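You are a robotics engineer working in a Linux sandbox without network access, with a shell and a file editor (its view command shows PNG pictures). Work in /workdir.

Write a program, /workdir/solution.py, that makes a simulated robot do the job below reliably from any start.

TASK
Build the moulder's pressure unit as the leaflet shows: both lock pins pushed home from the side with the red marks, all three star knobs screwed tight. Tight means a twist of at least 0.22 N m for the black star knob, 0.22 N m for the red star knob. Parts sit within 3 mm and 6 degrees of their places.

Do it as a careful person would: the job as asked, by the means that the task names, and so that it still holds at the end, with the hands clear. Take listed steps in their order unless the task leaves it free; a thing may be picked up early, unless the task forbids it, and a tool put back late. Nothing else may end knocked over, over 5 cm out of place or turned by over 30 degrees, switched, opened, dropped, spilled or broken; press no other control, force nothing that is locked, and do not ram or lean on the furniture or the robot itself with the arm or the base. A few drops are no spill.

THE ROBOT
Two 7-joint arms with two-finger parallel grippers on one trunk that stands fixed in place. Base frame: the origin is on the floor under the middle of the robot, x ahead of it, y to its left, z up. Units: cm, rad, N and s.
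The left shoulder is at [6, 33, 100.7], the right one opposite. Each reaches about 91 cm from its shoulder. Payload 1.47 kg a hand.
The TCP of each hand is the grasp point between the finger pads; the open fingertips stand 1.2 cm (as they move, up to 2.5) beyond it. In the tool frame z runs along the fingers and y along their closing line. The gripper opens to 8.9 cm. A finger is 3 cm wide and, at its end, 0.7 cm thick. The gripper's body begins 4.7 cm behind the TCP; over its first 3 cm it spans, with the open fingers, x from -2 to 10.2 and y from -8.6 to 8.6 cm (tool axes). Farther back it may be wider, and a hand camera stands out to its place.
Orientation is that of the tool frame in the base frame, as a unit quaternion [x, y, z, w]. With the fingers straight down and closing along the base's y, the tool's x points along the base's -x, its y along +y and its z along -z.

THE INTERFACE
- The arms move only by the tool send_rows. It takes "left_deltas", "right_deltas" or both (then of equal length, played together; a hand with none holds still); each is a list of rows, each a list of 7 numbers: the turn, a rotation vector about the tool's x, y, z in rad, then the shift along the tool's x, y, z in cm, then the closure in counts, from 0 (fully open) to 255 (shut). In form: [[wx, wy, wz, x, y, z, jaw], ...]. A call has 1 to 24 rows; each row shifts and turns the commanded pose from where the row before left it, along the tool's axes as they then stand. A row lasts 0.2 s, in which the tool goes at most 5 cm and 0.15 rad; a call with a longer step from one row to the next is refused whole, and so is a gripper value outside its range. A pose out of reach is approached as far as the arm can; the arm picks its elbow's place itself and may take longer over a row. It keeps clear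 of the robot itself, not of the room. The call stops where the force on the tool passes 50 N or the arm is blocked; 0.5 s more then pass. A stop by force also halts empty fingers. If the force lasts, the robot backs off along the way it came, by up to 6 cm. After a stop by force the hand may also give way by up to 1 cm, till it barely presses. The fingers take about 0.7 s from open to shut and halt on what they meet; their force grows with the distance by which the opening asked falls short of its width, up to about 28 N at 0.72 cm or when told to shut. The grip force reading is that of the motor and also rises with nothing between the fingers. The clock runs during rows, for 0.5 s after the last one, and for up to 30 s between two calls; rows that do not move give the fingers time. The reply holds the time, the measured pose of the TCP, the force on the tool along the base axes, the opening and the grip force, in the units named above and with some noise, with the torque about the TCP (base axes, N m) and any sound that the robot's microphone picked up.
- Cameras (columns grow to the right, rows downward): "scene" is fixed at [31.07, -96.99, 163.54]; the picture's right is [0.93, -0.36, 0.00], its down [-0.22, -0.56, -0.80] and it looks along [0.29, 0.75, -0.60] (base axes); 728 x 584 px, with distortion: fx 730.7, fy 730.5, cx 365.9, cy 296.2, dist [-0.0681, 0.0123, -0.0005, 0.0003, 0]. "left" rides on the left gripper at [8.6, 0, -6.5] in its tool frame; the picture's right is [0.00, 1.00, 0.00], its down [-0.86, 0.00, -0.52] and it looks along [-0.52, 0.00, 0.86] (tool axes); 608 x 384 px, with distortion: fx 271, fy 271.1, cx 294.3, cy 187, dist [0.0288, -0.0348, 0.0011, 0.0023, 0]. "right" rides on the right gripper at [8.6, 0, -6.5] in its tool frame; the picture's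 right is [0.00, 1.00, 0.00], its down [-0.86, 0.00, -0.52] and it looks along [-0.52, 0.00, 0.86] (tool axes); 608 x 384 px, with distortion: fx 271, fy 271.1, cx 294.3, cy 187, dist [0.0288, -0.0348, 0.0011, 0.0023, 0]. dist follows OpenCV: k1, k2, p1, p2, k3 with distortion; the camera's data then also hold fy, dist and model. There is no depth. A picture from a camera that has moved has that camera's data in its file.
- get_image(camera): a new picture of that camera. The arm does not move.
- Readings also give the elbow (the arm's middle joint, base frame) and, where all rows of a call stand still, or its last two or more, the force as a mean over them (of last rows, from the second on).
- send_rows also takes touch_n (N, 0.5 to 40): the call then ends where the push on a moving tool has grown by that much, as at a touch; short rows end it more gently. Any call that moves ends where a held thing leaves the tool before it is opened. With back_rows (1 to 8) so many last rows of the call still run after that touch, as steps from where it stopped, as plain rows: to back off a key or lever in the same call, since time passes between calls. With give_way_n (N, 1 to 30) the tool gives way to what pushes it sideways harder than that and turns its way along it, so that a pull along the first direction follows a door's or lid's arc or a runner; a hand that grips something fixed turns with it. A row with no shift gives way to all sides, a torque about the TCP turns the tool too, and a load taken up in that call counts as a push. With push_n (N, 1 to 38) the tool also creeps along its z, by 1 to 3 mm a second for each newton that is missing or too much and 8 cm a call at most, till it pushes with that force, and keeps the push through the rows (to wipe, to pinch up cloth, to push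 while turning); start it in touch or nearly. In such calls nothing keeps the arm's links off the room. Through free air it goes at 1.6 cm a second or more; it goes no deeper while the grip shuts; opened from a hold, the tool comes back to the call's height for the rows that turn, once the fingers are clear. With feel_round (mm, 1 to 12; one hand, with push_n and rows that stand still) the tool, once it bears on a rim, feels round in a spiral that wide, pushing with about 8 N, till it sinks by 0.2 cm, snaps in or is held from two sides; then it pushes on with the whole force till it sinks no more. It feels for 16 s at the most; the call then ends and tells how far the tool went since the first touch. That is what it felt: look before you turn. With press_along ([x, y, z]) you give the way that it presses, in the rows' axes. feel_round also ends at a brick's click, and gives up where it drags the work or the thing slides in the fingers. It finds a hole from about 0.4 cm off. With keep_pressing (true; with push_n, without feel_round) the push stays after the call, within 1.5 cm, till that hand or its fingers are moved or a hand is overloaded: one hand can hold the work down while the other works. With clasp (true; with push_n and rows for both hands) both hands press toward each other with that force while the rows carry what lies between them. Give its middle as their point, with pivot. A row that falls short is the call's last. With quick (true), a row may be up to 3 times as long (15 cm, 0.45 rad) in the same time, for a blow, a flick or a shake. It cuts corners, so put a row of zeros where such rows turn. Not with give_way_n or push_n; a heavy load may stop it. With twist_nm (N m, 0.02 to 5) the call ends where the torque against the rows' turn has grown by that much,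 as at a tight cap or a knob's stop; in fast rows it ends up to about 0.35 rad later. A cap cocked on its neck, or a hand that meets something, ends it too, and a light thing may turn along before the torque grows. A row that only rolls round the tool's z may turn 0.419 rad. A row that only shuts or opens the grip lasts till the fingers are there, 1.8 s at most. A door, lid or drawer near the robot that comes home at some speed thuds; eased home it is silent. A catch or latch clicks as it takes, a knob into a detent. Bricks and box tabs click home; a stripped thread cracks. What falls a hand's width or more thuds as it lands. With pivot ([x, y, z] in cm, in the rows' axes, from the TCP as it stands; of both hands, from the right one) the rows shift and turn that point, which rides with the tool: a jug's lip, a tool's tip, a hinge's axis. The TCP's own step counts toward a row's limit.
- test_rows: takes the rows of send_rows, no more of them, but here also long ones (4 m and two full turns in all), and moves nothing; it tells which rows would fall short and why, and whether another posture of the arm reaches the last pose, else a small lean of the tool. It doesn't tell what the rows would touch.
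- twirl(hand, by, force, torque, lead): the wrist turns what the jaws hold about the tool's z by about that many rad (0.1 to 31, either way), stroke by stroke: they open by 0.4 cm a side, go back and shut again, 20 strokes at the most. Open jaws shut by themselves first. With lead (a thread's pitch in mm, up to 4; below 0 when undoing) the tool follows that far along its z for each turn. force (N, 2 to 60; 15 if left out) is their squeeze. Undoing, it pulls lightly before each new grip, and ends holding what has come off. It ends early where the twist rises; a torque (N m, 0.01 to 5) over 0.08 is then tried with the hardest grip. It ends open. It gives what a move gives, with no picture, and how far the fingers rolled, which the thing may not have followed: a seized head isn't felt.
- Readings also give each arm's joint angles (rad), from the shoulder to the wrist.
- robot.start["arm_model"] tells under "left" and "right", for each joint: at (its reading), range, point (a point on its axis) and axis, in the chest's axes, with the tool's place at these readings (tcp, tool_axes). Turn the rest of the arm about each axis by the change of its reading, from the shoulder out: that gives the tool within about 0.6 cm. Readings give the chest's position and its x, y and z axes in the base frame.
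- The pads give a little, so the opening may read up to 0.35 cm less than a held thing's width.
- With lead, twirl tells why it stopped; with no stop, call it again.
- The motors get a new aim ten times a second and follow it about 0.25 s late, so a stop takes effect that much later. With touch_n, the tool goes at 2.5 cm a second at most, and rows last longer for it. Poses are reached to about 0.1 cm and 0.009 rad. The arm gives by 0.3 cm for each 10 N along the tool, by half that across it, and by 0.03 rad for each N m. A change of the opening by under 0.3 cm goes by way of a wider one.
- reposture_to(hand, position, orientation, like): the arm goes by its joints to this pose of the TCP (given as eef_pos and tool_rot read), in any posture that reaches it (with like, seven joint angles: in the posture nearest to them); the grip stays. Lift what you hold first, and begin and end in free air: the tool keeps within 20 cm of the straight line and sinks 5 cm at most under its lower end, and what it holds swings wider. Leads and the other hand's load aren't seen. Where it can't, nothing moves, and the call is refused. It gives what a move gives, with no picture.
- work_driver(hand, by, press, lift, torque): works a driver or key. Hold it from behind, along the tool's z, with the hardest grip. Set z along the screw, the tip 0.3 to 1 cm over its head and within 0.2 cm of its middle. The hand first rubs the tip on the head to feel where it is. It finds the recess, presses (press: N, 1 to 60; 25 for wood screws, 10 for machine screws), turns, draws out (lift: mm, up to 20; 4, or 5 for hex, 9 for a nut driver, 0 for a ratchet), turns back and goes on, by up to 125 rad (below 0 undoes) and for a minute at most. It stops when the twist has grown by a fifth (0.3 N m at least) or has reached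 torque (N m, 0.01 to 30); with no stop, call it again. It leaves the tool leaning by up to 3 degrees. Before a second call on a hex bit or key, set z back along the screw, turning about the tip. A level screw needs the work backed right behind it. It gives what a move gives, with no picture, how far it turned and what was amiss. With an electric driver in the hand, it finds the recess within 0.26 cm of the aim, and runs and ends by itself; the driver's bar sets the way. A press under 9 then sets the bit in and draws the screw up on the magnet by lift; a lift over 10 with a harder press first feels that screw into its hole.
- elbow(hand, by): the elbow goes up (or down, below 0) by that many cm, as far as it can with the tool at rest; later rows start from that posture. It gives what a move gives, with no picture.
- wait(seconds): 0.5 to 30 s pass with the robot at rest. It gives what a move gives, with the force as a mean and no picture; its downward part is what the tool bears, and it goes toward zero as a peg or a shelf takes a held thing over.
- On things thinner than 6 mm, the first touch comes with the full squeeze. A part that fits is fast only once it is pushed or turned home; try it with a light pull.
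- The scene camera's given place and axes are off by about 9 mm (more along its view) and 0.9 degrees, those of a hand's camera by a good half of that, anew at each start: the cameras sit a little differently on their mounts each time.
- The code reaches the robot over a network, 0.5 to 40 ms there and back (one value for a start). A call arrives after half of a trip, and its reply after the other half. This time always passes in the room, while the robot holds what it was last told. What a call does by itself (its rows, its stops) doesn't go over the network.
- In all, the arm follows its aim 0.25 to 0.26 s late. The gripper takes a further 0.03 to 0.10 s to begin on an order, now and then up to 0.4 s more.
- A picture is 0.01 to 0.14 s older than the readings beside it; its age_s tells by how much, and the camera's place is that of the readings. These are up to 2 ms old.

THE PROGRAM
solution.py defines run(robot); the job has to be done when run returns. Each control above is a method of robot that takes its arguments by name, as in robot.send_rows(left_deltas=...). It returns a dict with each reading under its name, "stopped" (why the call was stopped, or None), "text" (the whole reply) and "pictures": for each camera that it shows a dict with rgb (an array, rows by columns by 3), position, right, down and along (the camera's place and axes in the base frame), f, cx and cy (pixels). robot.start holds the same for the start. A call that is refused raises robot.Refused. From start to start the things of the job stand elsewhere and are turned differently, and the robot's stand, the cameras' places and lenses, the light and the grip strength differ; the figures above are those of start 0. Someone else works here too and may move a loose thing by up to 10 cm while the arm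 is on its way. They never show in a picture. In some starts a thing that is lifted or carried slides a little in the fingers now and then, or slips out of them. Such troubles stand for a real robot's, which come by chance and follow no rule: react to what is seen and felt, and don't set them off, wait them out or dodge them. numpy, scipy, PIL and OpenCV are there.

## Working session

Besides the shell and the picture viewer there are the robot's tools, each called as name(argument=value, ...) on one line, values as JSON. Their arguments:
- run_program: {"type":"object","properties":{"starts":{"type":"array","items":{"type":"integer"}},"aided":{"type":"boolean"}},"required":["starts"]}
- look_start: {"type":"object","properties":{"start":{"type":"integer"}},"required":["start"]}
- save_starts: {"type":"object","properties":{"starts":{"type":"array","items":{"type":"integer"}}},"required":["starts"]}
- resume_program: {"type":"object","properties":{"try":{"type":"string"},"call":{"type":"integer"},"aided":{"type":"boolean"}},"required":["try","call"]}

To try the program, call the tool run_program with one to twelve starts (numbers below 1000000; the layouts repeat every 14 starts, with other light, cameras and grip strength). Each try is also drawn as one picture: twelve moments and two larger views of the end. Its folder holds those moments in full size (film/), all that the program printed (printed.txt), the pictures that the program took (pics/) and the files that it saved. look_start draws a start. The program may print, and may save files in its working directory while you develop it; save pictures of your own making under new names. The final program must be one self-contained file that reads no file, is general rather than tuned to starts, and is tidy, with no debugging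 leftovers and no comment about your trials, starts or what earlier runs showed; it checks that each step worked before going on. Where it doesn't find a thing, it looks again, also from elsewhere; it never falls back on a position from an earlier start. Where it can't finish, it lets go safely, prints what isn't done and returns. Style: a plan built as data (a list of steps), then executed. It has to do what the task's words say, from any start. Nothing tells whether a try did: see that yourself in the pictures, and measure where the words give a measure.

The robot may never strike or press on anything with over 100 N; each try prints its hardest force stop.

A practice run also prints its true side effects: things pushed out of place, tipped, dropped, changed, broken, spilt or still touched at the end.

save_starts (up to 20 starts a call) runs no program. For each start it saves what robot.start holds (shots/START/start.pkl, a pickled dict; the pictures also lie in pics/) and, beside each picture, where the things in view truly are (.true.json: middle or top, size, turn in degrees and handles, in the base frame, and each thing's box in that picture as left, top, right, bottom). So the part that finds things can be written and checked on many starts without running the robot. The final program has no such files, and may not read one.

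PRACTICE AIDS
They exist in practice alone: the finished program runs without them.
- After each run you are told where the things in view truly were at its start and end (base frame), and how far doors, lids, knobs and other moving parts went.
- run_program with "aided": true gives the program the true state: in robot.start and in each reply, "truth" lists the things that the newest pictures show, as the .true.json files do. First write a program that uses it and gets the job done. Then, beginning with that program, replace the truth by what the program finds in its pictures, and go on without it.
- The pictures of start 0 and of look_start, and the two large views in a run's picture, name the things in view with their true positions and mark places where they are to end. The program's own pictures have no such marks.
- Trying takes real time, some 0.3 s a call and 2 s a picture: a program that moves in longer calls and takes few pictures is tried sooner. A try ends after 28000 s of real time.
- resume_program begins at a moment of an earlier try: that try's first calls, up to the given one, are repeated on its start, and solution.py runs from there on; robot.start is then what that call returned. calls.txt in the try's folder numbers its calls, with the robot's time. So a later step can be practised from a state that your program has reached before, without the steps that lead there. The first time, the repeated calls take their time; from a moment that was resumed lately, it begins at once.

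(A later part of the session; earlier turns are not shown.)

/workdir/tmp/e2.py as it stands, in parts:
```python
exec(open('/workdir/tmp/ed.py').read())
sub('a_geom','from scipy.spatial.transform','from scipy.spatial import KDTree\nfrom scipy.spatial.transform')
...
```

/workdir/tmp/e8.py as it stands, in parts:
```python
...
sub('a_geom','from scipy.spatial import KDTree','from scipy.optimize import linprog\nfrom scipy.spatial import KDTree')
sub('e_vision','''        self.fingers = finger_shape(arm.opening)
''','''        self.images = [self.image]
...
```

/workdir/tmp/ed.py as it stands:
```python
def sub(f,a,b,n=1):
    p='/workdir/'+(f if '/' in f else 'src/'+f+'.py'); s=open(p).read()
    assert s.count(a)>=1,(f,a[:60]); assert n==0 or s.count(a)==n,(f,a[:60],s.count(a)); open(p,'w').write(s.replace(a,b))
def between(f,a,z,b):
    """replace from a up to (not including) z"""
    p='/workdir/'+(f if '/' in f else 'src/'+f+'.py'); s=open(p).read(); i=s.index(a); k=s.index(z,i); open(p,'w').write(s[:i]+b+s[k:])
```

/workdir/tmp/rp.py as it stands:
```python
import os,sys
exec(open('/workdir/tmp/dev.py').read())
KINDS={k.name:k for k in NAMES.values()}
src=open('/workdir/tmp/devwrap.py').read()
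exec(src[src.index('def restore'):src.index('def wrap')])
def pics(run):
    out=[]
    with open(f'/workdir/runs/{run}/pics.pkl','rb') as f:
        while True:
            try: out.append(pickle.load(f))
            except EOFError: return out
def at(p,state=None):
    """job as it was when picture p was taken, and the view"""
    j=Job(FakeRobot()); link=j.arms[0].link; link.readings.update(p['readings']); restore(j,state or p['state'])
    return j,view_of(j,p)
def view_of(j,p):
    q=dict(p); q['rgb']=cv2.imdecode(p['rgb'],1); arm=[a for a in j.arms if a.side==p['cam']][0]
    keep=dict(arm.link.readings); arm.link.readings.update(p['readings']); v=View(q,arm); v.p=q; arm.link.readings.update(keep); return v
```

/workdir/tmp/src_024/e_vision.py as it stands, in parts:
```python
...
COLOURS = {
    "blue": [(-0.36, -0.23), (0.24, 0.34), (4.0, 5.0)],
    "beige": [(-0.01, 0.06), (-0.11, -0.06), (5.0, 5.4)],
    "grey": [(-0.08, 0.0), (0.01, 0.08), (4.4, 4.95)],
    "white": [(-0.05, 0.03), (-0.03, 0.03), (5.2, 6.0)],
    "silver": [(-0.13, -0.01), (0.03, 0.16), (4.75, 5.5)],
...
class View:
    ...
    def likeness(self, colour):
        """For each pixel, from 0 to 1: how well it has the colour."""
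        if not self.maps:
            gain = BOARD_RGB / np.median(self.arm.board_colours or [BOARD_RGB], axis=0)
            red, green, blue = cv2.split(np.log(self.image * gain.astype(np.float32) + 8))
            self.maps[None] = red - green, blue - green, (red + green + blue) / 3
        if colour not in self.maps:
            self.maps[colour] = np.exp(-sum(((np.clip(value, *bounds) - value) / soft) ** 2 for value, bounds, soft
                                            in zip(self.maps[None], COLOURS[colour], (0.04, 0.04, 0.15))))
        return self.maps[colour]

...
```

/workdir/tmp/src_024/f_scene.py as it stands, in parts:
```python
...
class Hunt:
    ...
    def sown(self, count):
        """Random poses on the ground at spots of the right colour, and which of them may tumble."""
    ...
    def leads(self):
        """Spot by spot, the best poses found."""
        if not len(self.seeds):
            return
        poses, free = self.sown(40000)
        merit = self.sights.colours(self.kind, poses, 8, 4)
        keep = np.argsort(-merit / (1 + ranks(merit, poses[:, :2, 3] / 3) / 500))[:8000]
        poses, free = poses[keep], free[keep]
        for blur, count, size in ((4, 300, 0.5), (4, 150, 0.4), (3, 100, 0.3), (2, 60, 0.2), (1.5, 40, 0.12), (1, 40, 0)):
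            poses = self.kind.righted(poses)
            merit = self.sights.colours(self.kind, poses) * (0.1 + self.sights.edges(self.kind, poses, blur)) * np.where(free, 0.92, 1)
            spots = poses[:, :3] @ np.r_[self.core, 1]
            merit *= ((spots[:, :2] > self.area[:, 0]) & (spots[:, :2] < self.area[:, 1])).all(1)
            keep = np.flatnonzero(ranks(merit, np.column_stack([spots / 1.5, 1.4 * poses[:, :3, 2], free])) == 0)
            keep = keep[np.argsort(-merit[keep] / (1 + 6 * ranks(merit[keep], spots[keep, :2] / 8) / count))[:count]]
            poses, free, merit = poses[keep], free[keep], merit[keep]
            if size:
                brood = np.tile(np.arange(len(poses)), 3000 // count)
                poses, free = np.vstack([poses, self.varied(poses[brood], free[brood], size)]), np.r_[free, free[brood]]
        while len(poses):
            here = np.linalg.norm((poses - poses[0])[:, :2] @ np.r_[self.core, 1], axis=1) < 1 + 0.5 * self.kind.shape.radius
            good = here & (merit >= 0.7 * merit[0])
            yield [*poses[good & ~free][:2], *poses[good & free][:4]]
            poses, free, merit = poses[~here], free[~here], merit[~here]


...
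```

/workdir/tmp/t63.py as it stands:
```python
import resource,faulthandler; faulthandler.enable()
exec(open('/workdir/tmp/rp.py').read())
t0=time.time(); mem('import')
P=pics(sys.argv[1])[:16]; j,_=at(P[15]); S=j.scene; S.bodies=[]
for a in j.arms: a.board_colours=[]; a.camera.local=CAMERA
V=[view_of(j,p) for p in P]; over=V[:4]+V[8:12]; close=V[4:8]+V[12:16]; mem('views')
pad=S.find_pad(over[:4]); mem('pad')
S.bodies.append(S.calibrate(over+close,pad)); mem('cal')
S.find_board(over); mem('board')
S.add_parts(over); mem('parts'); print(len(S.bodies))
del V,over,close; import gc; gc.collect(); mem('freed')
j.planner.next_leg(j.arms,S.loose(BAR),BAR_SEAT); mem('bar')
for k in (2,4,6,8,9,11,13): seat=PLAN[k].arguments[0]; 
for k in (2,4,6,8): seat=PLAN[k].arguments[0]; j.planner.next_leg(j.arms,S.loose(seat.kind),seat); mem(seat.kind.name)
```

```bash
cd /workdir; export OMP_NUM_THREADS=1 OPENBLAS_NUM_THREADS=1; cat > tmp/e1.py <<'E'
exec(open('/workdir/tmp/ed.py').read())
sub('f_scene','        poses, free = self.sown(40000)\n','        poses, free = map(np.concatenate, zip(*[self.sown(5000) for _ in range(8)]))\n')
sub('e_vision','''in zip(self.maps[None], COLOURS[colour], (0.04, 0.04, 0.15))))
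''','''in zip(self.maps[None], COLOURS[colour], (0.04, 0.04, 0.15)))).astype(np.float16)
''')
E
python tmp/e1.py; python tmp/t63.py 024_start407 | head -6; awk '/== 10 put on the bridge/,/== 11 /' runs/024_start402/log.txt | grep -v swing | cut -c1-175 | head -120
```

```text
import peak 85 MB now 85 MB 0s
views peak 163 MB now 163 MB 0s
pad peak 266 MB now 182 MB 2s
cal peak 266 MB now 227 MB 2s
board peak 266 MB now 236 MB 3s
parts peak 372 MB now 276 MB 43s
[347 516s] == 10 put on the bridge bar real 1208
[347 516s]  pick bridge bar left 5.5 at [81.53 14.43 76.  ] (10,-9 h-84) (10,-9 h-93)
[353 526s]   search bridge bar #62 0.91 (array([81.5 , 14.51, 75.99]), 'err[-0.01  0.01 -0.01] t1/0 y-0.0')
[356 531s]    shut 3.33 before [-0.03 -0.1  -0.12] after [ 0.05 -0.17 -0.01 -0.03 -0.1  -0.12] F [-0.2  0.9 -0.2]
[356 531s]   picked 3.33
[359 539s]    touch 3 short [ 0.01 -0.04  0.65] F [ 0.  -0.5  0.1]
[372 555s]   search bridge bar #65 0.85 (array([81.61, 26.42, 75.68]), 'err[ 0.    0.05 -0.02] t3/3 y0.5')
[372 555s]  pick bridge bar left 2.4 at [81.61 26.42 75.68] (23,-9 h-85) (20,-9 h-72)
[377 566s]   search bridge bar #66 0.90 (array([81.54, 26.4 , 75.73]), 'err[-0.08  0.03  0.03] t4/3 y0.5')
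[380 571s]    shut 3.3 before [0.08 0.02 0.04] after [ 0.03 -0.06  0.08  0.04 -0.07  0.04] F [0.6 0.4 0.5]
[380 571s]   picked 3.3
[385 577s]    INJECTED drop at [70.48 10.87 93.99] far 0.0
[387 579s] !! put on the bridge bar: injected drop
[388 580s] !! The bridge bar has left the fingers.
[399 596s]   search bridge bar #69 0.84 (array([83.81, 11.7 , 76.01]), 'err[0.01 0.   0.01] t0/180 y0.2')
[399 596s]  shove push bridge bar right 6.8 at [83.81 11.7  76.01] by [ 0.33  2.78 -0.  ] (20,-19 h-23)
[405 616s]   search bridge bar #70 0.98 (array([83.79, 11.56, 76.07]), 'err[-0.01 -0.13  0.07] t1/180 y0.3')
[410 624s]   shoved
[422 640s]   search bridge bar #73 0.90 (array([83.95, 12.96, 76.03]), 'err[ 0.05 -0.04  0.03] t0/180 y0.1')
[422 640s]  shove push bridge bar left 6.8 at [83.95 12.96 76.03] by [-0.06 -2.8   0.  ] (20,9 h1)
[427 655s]   search bridge bar #74 1.01 (array([83.97, 12.97, 76.06]), 'err[ 0.07 -0.03  0.06] t1/180 y0.0')
[432 663s]   shoved
[444 681s]   search bridge bar #77 0.90 (array([83.98, 11.42, 76.01]), 'err[0.08 0.02 0.01] t0/180 y0.4')
[444 681s]  shove push bridge bar right 7.0 at [83.98 11.42 76.01] by [0.32 2.78 0.  ] (20,-19 h-23)
[449 698s]   search bridge bar #78 0.99 (array([83.97, 11.3 , 76.09]), 'err[ 0.08 -0.1   0.09] t1/180 y0.3')
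[454 706s]   shoved
[466 722s]   search bridge bar #81 0.81 (array([87.13, 12.51, 74.6 ]), 'err[0.01 0.01 0.06] t21/159 y0.1')
[466 722s]  shove press bridge bar left 7.3 at [87.13 12.51 74.6 ] by [-1.71  1.04 -0.6 ] (35,0 h-6)
[471 734s]   search bridge bar #82 0.93 (array([87.12, 12.5 , 74.62]), 'err[ 0.01 -0.01  0.09] t22/159 y0.1')
[474 741s]    touch 3 short [ 0.08 -0.04  0.98] F [0.8 1.4 0.3]
[475 743s]    pushed along None [-0.95  0.64 -0.01] F [ 1.9 -1.5  7.2]
[476 745s]   shoved
[487 759s]   search bridge bar #85 0.82 (array([86.71, 13.05, 74.74]), 'err[ 0.02 -0.06  0.09] t25/155 y0.1')
[487 759s]  shove press bridge bar left 7.3 at [86.71 13.05 74.74] by [-0.96  1.76 -0.6 ] (35,0 h-6)
[492 771s]   search bridge bar #86 0.95 (array([86.69, 13.03, 74.74]), 'err[ 0.   -0.07  0.09] t26/155 y0.1')
[495 778s]    touch 3 short [0.   0.04 1.01] F [-0.2  0.4  0.5]
[496 780s]    pushed along None [-0.12  1.6  -0.16] F [1.4 0.3 5.5]
[497 781s]   shoved
[508 794s]   search bridge bar #89 0.84 (array([87.19, 14.46, 74.6 ]), 'err[-0.03 -0.04  0.07] t21/160 y0.1')
[508 794s]  shove press bridge bar left 7.1 at [87.19 14.46 74.6 ] by [-1.71  1.04 -0.6 ] (35,0 h-7)
[513 806s]   search bridge bar #90 0.94 (array([87.2 , 14.44, 74.6 ]), 'err[-0.02 -0.06  0.07] t21/160 y0.1')
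[516 814s]    touch 3 short [ 0.04 -0.12  0.85] F [ 0.4 -0.8  1.1]
[517 816s]    pushed along None [-0.87  0.68  0.05] F [ 0.3 -2.1  7.3]
[518 817s]   shoved
[529 830s]   search bridge bar #93 0.82 (array([86.62, 15.16, 74.74]), 'err[ 0.04 -0.04 -0.01] t27/154 y0.1')
[529 830s]  shove press bridge bar left 7.0 at [86.62 15.16 74.74] by [-0.96  1.76 -0.6 ] (35,0 h-8)
[534 845s]   search bridge bar #94 0.95 (array([86.57, 15.13, 74.76]), 'err[-0.01 -0.07  0.01] t27/154 y0.1')
[537 852s]    touch 3 short [0.1  0.   1.05] F [2.7 1.  0.7]
[538 854s]    pushed along None [-0.3   1.2  -0.16] F [ 1.6 -3.1  8.8]
[539 856s]   shoved
[550 869s]   search bridge bar #97 0.81 (array([87.07, 16.18, 74.64]), 'err[-0.04 -0.02  0.1 ] t22/159 y0.1')
[550 869s]  shove press bridge bar left 6.9 at [87.07 16.18 74.64] by [-1.44  2.63 -0.6 ] (35,0 h-9)
[555 881s]   search bridge bar #98 0.94 (array([87.08, 16.14, 74.63]), 'err[-0.04 -0.06  0.09] t22/159 y0.1')
[558 887s]    touch 3 short [ 0.15 -0.04  1.  ] F [ 1.6 -0.2  1. ]
[559 890s]    pushed along None [-0.58  2.24 -0.03] F [ 2.  -1.4  8.5]
[560 892s]   shoved
[571 905s]   search bridge bar #101 0.82 (array([86.94, 18.37, 74.61]), 'err[ 0.03 -0.03 -0.03] t23/157 y0.1')
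[571 905s]  shove press bridge bar left 6.7 at [86.94 18.37 74.61] by [-1.43  2.63 -0.6 ] (35,0 h-11)
[576 917s]   search bridge bar #102 0.94 (array([86.92, 18.34, 74.67]), 'err[ 0.01 -0.06  0.03] t23/157 y0.1')
[579 923s]    touch 3 short [ 0.16 -0.03  1.  ] F [1.3 0.5 0.8]
[580 926s]    pushed along None [-0.66  2.32 -0.08] F [0.  0.3 7.2]
[581 928s]   shoved
[592 941s]   search bridge bar #105 0.48 (array([87.05, 22.14, 74.6 ]), 'err[ 0.03  1.54 -0.03] t22/158 y0.1')
[601 962s]   search bridge bar #108 0.82 (array([87.05, 20.55, 74.62]), 'err[ 0.03 -0.05 -0.02] t22/158 y0.1')
[601 962s]  shove press bridge bar left 6.6 at [87.05 20.55 74.62] by [-1.44  2.63 -0.6 ] (35,0 h7)
[606 970s]   search bridge bar #109 0.94 (array([87.05, 20.53, 74.63]), 'err[ 0.04 -0.07 -0.01] t22/158 y0.0')
[609 977s]    touch 3 short [ 0.17 -0.08  0.7 ] F [ 1.1 -0.1  0.6]
[610 980s]    pushed along None [-0.41  2.61  0.12] F [3.4 0.9 8.1]
[611 982s]   shoved
[611 982s] !! put on the bridge bar: there is no way to bring the bridge bar to its place
[624 999s]   search bridge bar #112 0.80 (array([86.89, 23.18, 74.64]), 'err[-0.01 -0.02  0.  ] t23/157 y0.1')
[624 999s]  shove press bridge bar left 6.3 at [86.89 23.18 74.64] by [-1.43  2.63 -0.6 ] (35,0 h5)
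[629 1009s]   search bridge bar #113 0.93 (array([86.89, 23.17, 74.68]), 'err[-0.01 -0.03  0.03] t23/157 y0.1')
[632 1016s]    touch 3 short [0.07 0.07 0.83] F [0.7 0.7 0.1]
[633 1019s]    pushed along None [-0.25  2.36  0.05] F [ 4.2 -1.2  9.3]
[634 1021s]   shoved
[645 1035s]   search bridge bar #116 0.39 (array([86.3 , 26.34, 74.92]), 'err[-0.31  0.64  0.22] t0/150 y0.1')
[655 1058s]   search bridge bar #119 0.80 (array([86.36, 25.7 , 74.86]), 'err[0.01 0.   0.09] t30/150 y0.1')
[655 1058s]  shove press bridge bar left 6.2 at [86.36 25.7  74.86] by [-0.96  1.75 -0.6 ] (35,0 h3)
[660 1071s]   search bridge bar #120 0.90 (array([86.39, 25.65, 74.85]), 'err[ 0.04 -0.05  0.08] t30/150 y0.1')
[663 1078s]    touch 3 short [ 0.12 -0.03  0.62] F [1.3 0.4 0. ]
[664 1081s]    pushed along None [-0.12  1.79 -0.03] F [ 2.6 -2.1  7.7]
[665 1082s]   shoved
[676 1096s]   search bridge bar #123 0.80 (array([87.03, 27.45, 74.6 ]), 'err[ 0.01 -0.05 -0.03] t22/158 y0.1')
[676 1096s]  shove press bridge bar left 6.3 at [87.03 27.45 74.6 ] by [-1.44  2.63 -0.6 ] (35,0 h2)
[681 1106s]   search bridge bar #124 0.92 (array([87.02, 27.44, 74.66]), 'err[ 0.01 -0.06  0.02] t22/158 y0.0')
[684 1113s]    touch 3 short [ 0.   -0.02  0.79] F [ 0.4 -0.2  0.6]
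[685 1116s]    pushed along None [-0.59  2.41  0.11] F [ 1.8 -1.2  9.7]
[686 1118s]   shoved
[697 1131s]   search bridge bar #127 0.90 (array([85.96, 29.97, 75.03]), 'err[ 0.06 -0.03  0.03] t1/180 y-0.3')
[697 1131s]  shove press bridge bar left 5.8 at [85.96 29.97 75.03] by [-0.96  1.75 -0.6 ] (35,0 h-0)
[702 1142s]   search bridge bar #128 0.99 (array([85.98, 29.98, 75.07]), 'err[ 0.07 -0.02  0.07] t1/180 y-0.3')
[705 1148s]    touch 3 short [ 0.07 -0.12  0.95] F [-0.2  0.1  1. ]
[706 1150s]    pushed along None [-0.31  1.9   0.02] F [0.2 0.7 7. ]
[707 1152s]   shoved
[718 1166s]   search bridge bar #131 0.89 (array([85.85, 31.53, 75.04]), 'err[0.04 0.03 0.04] t0/180 y0.5')
[718 1166s]  shove press bridge bar left 5.1 at [85.85 31.53 75.04] by [-3.38  6.13 -0.6 ] (35,0 h-5)
[723 1177s]   search bridge bar #132 1.01 (array([85.86, 31.52, 75.05]), 'err[0.06 0.02 0.05] t0/180 y0.4')
[726 1184s]    touch 3 short [-0.04  0.04  0.8 ] F [0.1 1.  1.9]
[728 1191s]    pushed along the hand fell short [-2.18  5.9  -1.01] F [ 0.7 -3.6  5.2]
[729 1192s]   shoved
[740 1206s]   search bridge bar #135 0.84 (array([86.77, 34.88, 74.7 ]), 'err[-0.03 -0.02  0.05] t25/156 y0.1')
[740 1206s]  shove press bridge bar left 6.2 at [86.77 34.88 74.7 ] by [-1.03 -1.71 -0.6 ] (35,0 h1)
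[745 1218s]   search bridge bar #136 0.95 (array([86.78, 34.86, 74.71]), 'err[-0.01 -0.04  0.06] t25/156 y0.1')
[748 1225s]    touch 3 short [0.03 0.02 0.67] F [0.6 0.4 0.7]
[749 1227s]    pushed along None [-0.15 -1.46  0.02] F [3.8 2.7 7.1]
[750 1229s]   shoved
[761 1242s]   search bridge bar #139 0.78 (array([86.97, 33.55, 74.66]), 'err[-0.04 -0.05  0.03] t22/158 y0.1')
[761 1242s]  shove press bridge bar left 6.2 at [86.97 33.55 74.66] by [-1.55 -2.57 -0.6 ] (35,0 h2)
[766 1252s]   search bridge bar #140 0.94 (array([86.99, 33.51, 74.65]), 'err[-0.02 -0.09  0.02] t22/158 y0.1')
[769 1259s]    touch 3 short [0.01 0.   0.72] F [1.5 0.2 1.5]
[770 1262s]    pushed along None [-0.59 -2.23  0.11] F [-0.3  4.4 10.2]
[771 1264s]   shoved
[782 1278s]   search bridge bar #143 0.81 (array([86.62, 31.06, 74.71]), 'err[ 0.04 -0.04  0.06] t26/154 y0.1')
[782 1278s]  shove press bridge bar left 6.2 at [86.62 31.06 74.71] by [-0.97  1.75 -0.6 ] (35,0 h-0)
[787 1288s]   search bridge bar #144 0.95 (array([86.63, 31.07, 74.74]), 'err[ 0.05 -0.03  0.09] t26/154 y0.1')
[790 1295s]    touch 3 short [ 0.02 -0.01  0.74] F [1.2 0.4 1.7]
[791 1297s]    pushed along None [-0.32  1.41 -0.06] F [ 0.2 -2.4  6.8]
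[792 1299s]   shoved
[803 1312s]   search bridge bar #147 0.82 (array([86.49, 32.68, 74.77]), 'err[ 0.02 -0.02  0.02] t28/152 y0.1')Traceback (most recent call last):
  File "/workdir/tmp/t63.py", line 12, in <module>
    del V,over,close; import gc; gc.collect(); mem('freed')
                                               ~~~^^^^^^^^^
  File "/workdir/tmp/t63.py", line 3, in mem
                ~~~~~^^^^^^^^^^^^^^^^^^^^^^^^^^^^^^^^^^^^^^^^^^^^^^^^^^^^^^^^^^^^^^^^^^^^^^^^^^^^^^^^^^^^^^^^^^^^^^^^^^^^^^^^^^^^^^^^^^^^^^^^^^^^^^^^^^^^^^^^^^^^^^^^^^^^^^^^^^^^^^^^
BrokenPipeError: [Errno 32] Broken pipe
Exception ignored on flushing sys.stdout:
BrokenPipeError: [Errno 32] Broken pipe
```

```bash
cd /workdir; for r in 400 403 405 406; do echo "--- $r"; grep -v "swing\|unit #\|SOUND" runs/024_start$r/log.txt | grep -B6 -A4 "!!.*\(missed\|met some\)" | cut -c1-175; done
```

```text
--- 400
[504 734s]    INJECTED drop at [71.04 -5.9  85.46] far 7.6
[506 735s] !! put on washer 1: injected drop
[507 737s] !! The washer has left the fingers.
[519 753s]   search washer #88 0.79 (array([71.06, -5.96, 75.03]), 'err[-0.04  0.04  0.08] t0/0')
[519 753s]  pick washer right 0.6 at [ 80.1  -11.2   75.69] (20,-0 h-4) (20,0 h16)
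[524 762s]   search washer #89 0.95 (array([ 80.1 , -11.23,  75.75]), 'err[-0.   -0.03  0.1 ] t0/0')
[526 766s] !! put on washer 1: the fingers met something by the washer
[529 770s]  pick washer right 0.6 at [ 80.1  -11.23  75.75] (20,-0 h-2) (20,0 h16)
[533 773s]   search washer #90 0.93 (array([ 80.12, -11.21,  75.79]), 'err[ 0.02 -0.01  0.14] t0/0')
[536 778s]    shut 2.53 before [-0.02  0.02 -0.01] after [ 0.21 -0.12 -0.07 -0.03  0.01 -0.01] F [-0.2  0.1  0.8]
[536 778s]   picked 2.53
--- 403
[473 679s]   held #85 0.73 d[ 0.   -0.   -0.01] r[0.1 0.  0. ] err[ 0.02 -0.01  0.02] t0/3 y-0.4 open 1.64
[475 683s]    touch 4 short [-0.1   0.03  2.18] F [-0.4  0.8  0.2]
[476 684s]    touch 8 short [ 0.1  -0.01  0.58] F [-0.5  0.3  0.9]
[477 685s]   press_in False off [-0.04  0.02  2.7 ] F [-0.1 -0.2 -0.5] M [-0.03 -0.01  0.01]
[485 696s]    stop: stopped in row 4 (left hand): the held thing left the tool; the commanded pose is now the measured one
[485 696s]    touch 6 short [ 0.1  -0.05  0.29] F [ 0.5 -0.2 -0.1]
[485 696s] !! put on side guide 1: the left hand met something on its way
[486 697s] !! The side guide has left the fingers.
[497 712s]   search side guide #89 0.89 (array([67.66, 42.32, 75.04]), 'err[-0.04 -0.05  0.03] t2/0 y0.5')
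[497 712s]  pick side guide left 0.9 at [67.66 42.32 75.04] (20,2 h-16) (20,0 h-68)
[502 721s]   search side guide #90 0.95 (array([67.62, 42.28, 75.05]), 'err[-0.08 -0.09  0.04] t2/0 y0.5')
[505 726s]    shut 0.02 before [0.04 0.12 0.09] after [0.19 0.4  0.44 0.03 0.1  0.08] F [-0.1  0.3  0.6]
[505 726s] !! put on side guide 1: the fingers missed the side guide
[518 744s]   search side guide #93 0.79 (array([75.82, 41.95, 75.06]), 'err[ 0.02 -0.05  0.05] t0/0 y0.5')
[518 744s]  pick side guide left 0.9 at [75.82 41.95 75.06] (20,-0 h-15) (20,0 h-67)
[523 752s]   search side guide #94 0.98 (array([75.78, 41.96, 75.05]), 'err[-0.02 -0.05  0.04] t1/0 y0.4')
[526 757s]    shut 1.59 before [ 0.08  0.05 -0.14] after [ 0.   -0.04 -0.18  0.06 -0.04 -0.15] F [-0.8  0.4 -1. ]
--
[679 970s] !! The washer has left the fingers.
[690 987s]   search washer #120 0.44 (array([ 80.48, -10.37,  76.02]), 'err[-0.02  0.13  0.37] t0/0')
[700 1007s]   search washer #123 0.66 (array([ 80.44, -10.51,  75.87]), 'err[-0.06 -0.02  0.22] t0/0')
[700 1007s]  pick washer right 0.9 at [ 80.44 -10.51  75.87] (30,-0 h-18) (30,0 h-1)
[705 1018s]   search washer #124 0.52 (array([ 80.49, -10.5 ,  76.15]), 'err[-0.   0.   0.5] t0/0')
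[708 1024s]    shut 0.03 before [ 0.07  0.08 -0.07] after [-0.01 -0.07 -0.12  0.08  0.05 -0.15] F [ 0.6 -0.1  1.4]
[708 1024s] !! put on washer 1: the fingers missed the washer
[721 1041s]   search washer #127 0.69 (array([74.64,  8.67, 86.41]), 'err[ 0.04  0.11 -0.03] t50/49')
[721 1041s]  pick washer left 2.5 at [74.64  8.67 86.41] (11,-13 h-28) (60,0 h21)
[726 1050s]   search washer #128 0.79 (array([74.61,  8.5 , 86.68]), 'err[ 0.02 -0.05  0.26] t46/49')
[729 1056s]    shut 2.53 before [ 0.09 -0.05 -0.07] after [ 0.11  0.17  0.1   0.08 -0.03 -0.09] F [ 0.8 -0.7 -0.6]
--- 405
[447 762s] !! The washer has left the fingers.
[458 782s]   search washer #81 0.67 (array([65.54, 14.51, 86.37]), 'err[-0.03 -0.02 -0.01] t32/34')
[458 782s]  pick washer left 1.2 at [65.54 14.51 86.37] (-2,-2 h-57) (30,0 h-73)
[462 792s]   search washer #82 0.90 (array([65.5 , 14.41, 86.52]), 'err[-0.06 -0.11  0.13] t31/34')
[465 799s]    stop: stopped in row 1 (left hand): the held thing left the tool; the commanded pose is now the measured one
[465 799s]    shut 0.0 before [-0.06 -0.06 -0.07] after [ 0.76  0.03  0.22 -0.21 -0.47 -0.58] F [-0.2 -0.7  0.7]
[465 799s] !! put on washer 1: the fingers missed the washer
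[478 819s]   search washer #85 0.73 (array([65.57, 14.43, 84.79]), 'err[-0.03 -0.06  0.04] t2/0')
[478 819s] == 12 put on washer 2 real 1805
[478 819s]  pick washer right 0.6 at [ 80.51 -15.47  75.68] (20,0 h-9) (20,0 h20)
[484 830s]   search washer #86 0.97 (array([ 80.54, -15.49,  75.73]), 'err[0.04 0.01 0.08] t0/0')
--- 406
[232 375s]   placed #46 0.28 d[-0.08  0.   -0.04] r[ 0.2 -0.  -0.3] err[0.03 0.05 0.05] t90/90
[236 381s]   placed #47 0.84 d[-0.05 -0.03 -0.  ] r[-0.3  0.  -0.2] err[-0.03  0.11  0.02] t90/90
[236 381s]   inspect out 0.03
[236 381s] == 6 put on side guide 1 real 941
[236 381s]  pick side guide left 0.9 at [76.31 39.74 75.07] (20,-0 h-36) (20,0 h12)
[242 391s]   search side guide #48 0.94 (array([76.32, 39.62, 75.05]), 'err[0.02 0.02 0.04] t0/0 y0.5')
[244 396s] !! put on side guide 1: the fingers met something by the side guide
[247 402s]  pick side guide left 0.9 at [76.32 39.62 75.05] (20,-0 h-37) (20,0 h12)
[251 406s]   search side guide #49 0.94 (array([76.31, 39.63, 75.09]), 'err[0.   0.03 0.08] t0/0 y0.5')
[254 412s]    shut 1.61 before [ 0.01 -0.11  0.  ] after [ 0.23  0.24  0.15 -0.01 -0.11 -0.  ] F [-0.2  0.2  0.2]
[254 412s]   picked 1.61
--
[470 786s]   placed #84 0.98 d[-0.02 -0.04 -0.01] r[ 0. -0. -0.] err[-0.02 -0.02  0.08] t3/0
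[470 786s] == 12 put on washer 2 real 1761
[470 786s]  pick washer right 0.6 at [ 80.3  -10.59  75.69] (20,-0 h-5) (22,2 h11)
[475 793s]   search washer #85 0.89 (array([ 80.33, -10.58,  75.95]), 'err[0.04 0.02 0.3 ] t4/0')
[478 799s]    stop: stopped in row 1 (right hand): the held thing left the tool; the commanded pose is now the measured one
[478 799s]    shut 0.0 before [-0.09 -0.08 -0.01] after [ 0.15 -0.22 -0.04 -0.18 -0.06  0.04] F [-0.7  0.  -0.1]
[478 799s] !! put on washer 2: the fingers missed the washer
[491 820s]   search washer #88 0.78 (array([ 78.5 , -14.51,  75.04]), 'err[ 0.   -0.01  0.09] t0/0')
[491 820s]  pick washer right 2.0 at [ 78.5  -14.51  75.04] (30,-0 h-29) (30,3 h55)
[496 831s]   search washer #89 0.90 (array([ 78.51, -14.52,  75.09]), 'err[ 0.01 -0.02  0.14] t0/0')
[499 837s]    shut 2.53 before [-0.13 -0.03  0.04] after [-0.05 -0.58  0.04 -0.1  -0.02  0.02] F [-1.2 -0.2  0.1]
--
[506 848s] !! The washer has left the fingers.
[519 868s]   search black star knob #92 0.70 (array([ 74.38, -14.39,  75.01]), 'err[-0.01  0.19  0.08] t0/0')
[519 868s]   search washer #92 0.75 (array([69.46, -7.79, 75.02]), 'err[-0.04  0.01  0.07] t0/0')
[519 868s]  pick washer right 1.6 at [69.46 -7.79 75.02] (0,0 h-95) (3,0 h-35)
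[524 882s]   search washer #93 0.86 (array([69.47, -7.83, 75.07]), 'err[-0.03 -0.03  0.12] t0/0')
[527 888s]    shut 0.0 before [ 0.   -0.14 -0.1 ] after [-0.04  0.08  0.02 -0.03 -0.22 -0.15] F [-1.1 -1.5  1.8]
[527 888s] !! put on washer 2: the fingers missed the washer
[542 913s]   search washer #96 0.74 (array([69.37, -7.83, 75.02]), 'err[-0.03 -0.03  0.07] t0/0')
[542 913s]  pick washer right 1.6 at [69.37 -7.83 75.02] (10,-0 h54) (12,1 h-19)
[547 923s]   search washer #97 0.83 (array([69.39, -7.82, 75.07]), 'err[-0.01 -0.02  0.12] t0/0')
[550 929s]    shut 2.53 before [-0.09 -0.08 -0.06] after [ 0.02 -0.31  0.06 -0.12 -0.08 -0.06] F [-1.2 -0.5 -0.7]
```

```bash
cd /workdir; ls; wc -l src/* solution.py
```

```text
MUJOCO_LOG.TXT
build.py
pics
runs
shots
solution.py
src
start0
tmp
   117 src/a_geom.py
   134 src/b_shape.py
   204 src/c_parts.py
   219 src/d_arm.py
   343 src/e_vision.py
   361 src/f_scene.py
   450 src/g_planner.py
   489 src/h_job.py
  2426 solution.py
  4743 total
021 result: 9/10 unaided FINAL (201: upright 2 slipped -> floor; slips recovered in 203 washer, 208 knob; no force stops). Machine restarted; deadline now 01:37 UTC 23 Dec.
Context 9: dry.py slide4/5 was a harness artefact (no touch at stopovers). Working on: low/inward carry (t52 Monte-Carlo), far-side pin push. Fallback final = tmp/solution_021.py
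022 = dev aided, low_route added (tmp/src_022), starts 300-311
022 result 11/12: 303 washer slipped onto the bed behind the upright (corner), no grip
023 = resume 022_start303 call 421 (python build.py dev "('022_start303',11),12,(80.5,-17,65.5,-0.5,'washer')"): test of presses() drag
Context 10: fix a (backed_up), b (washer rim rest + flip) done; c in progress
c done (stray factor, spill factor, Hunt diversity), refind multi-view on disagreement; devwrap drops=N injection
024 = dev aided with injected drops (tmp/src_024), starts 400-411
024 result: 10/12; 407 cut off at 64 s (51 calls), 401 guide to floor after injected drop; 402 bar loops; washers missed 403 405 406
```

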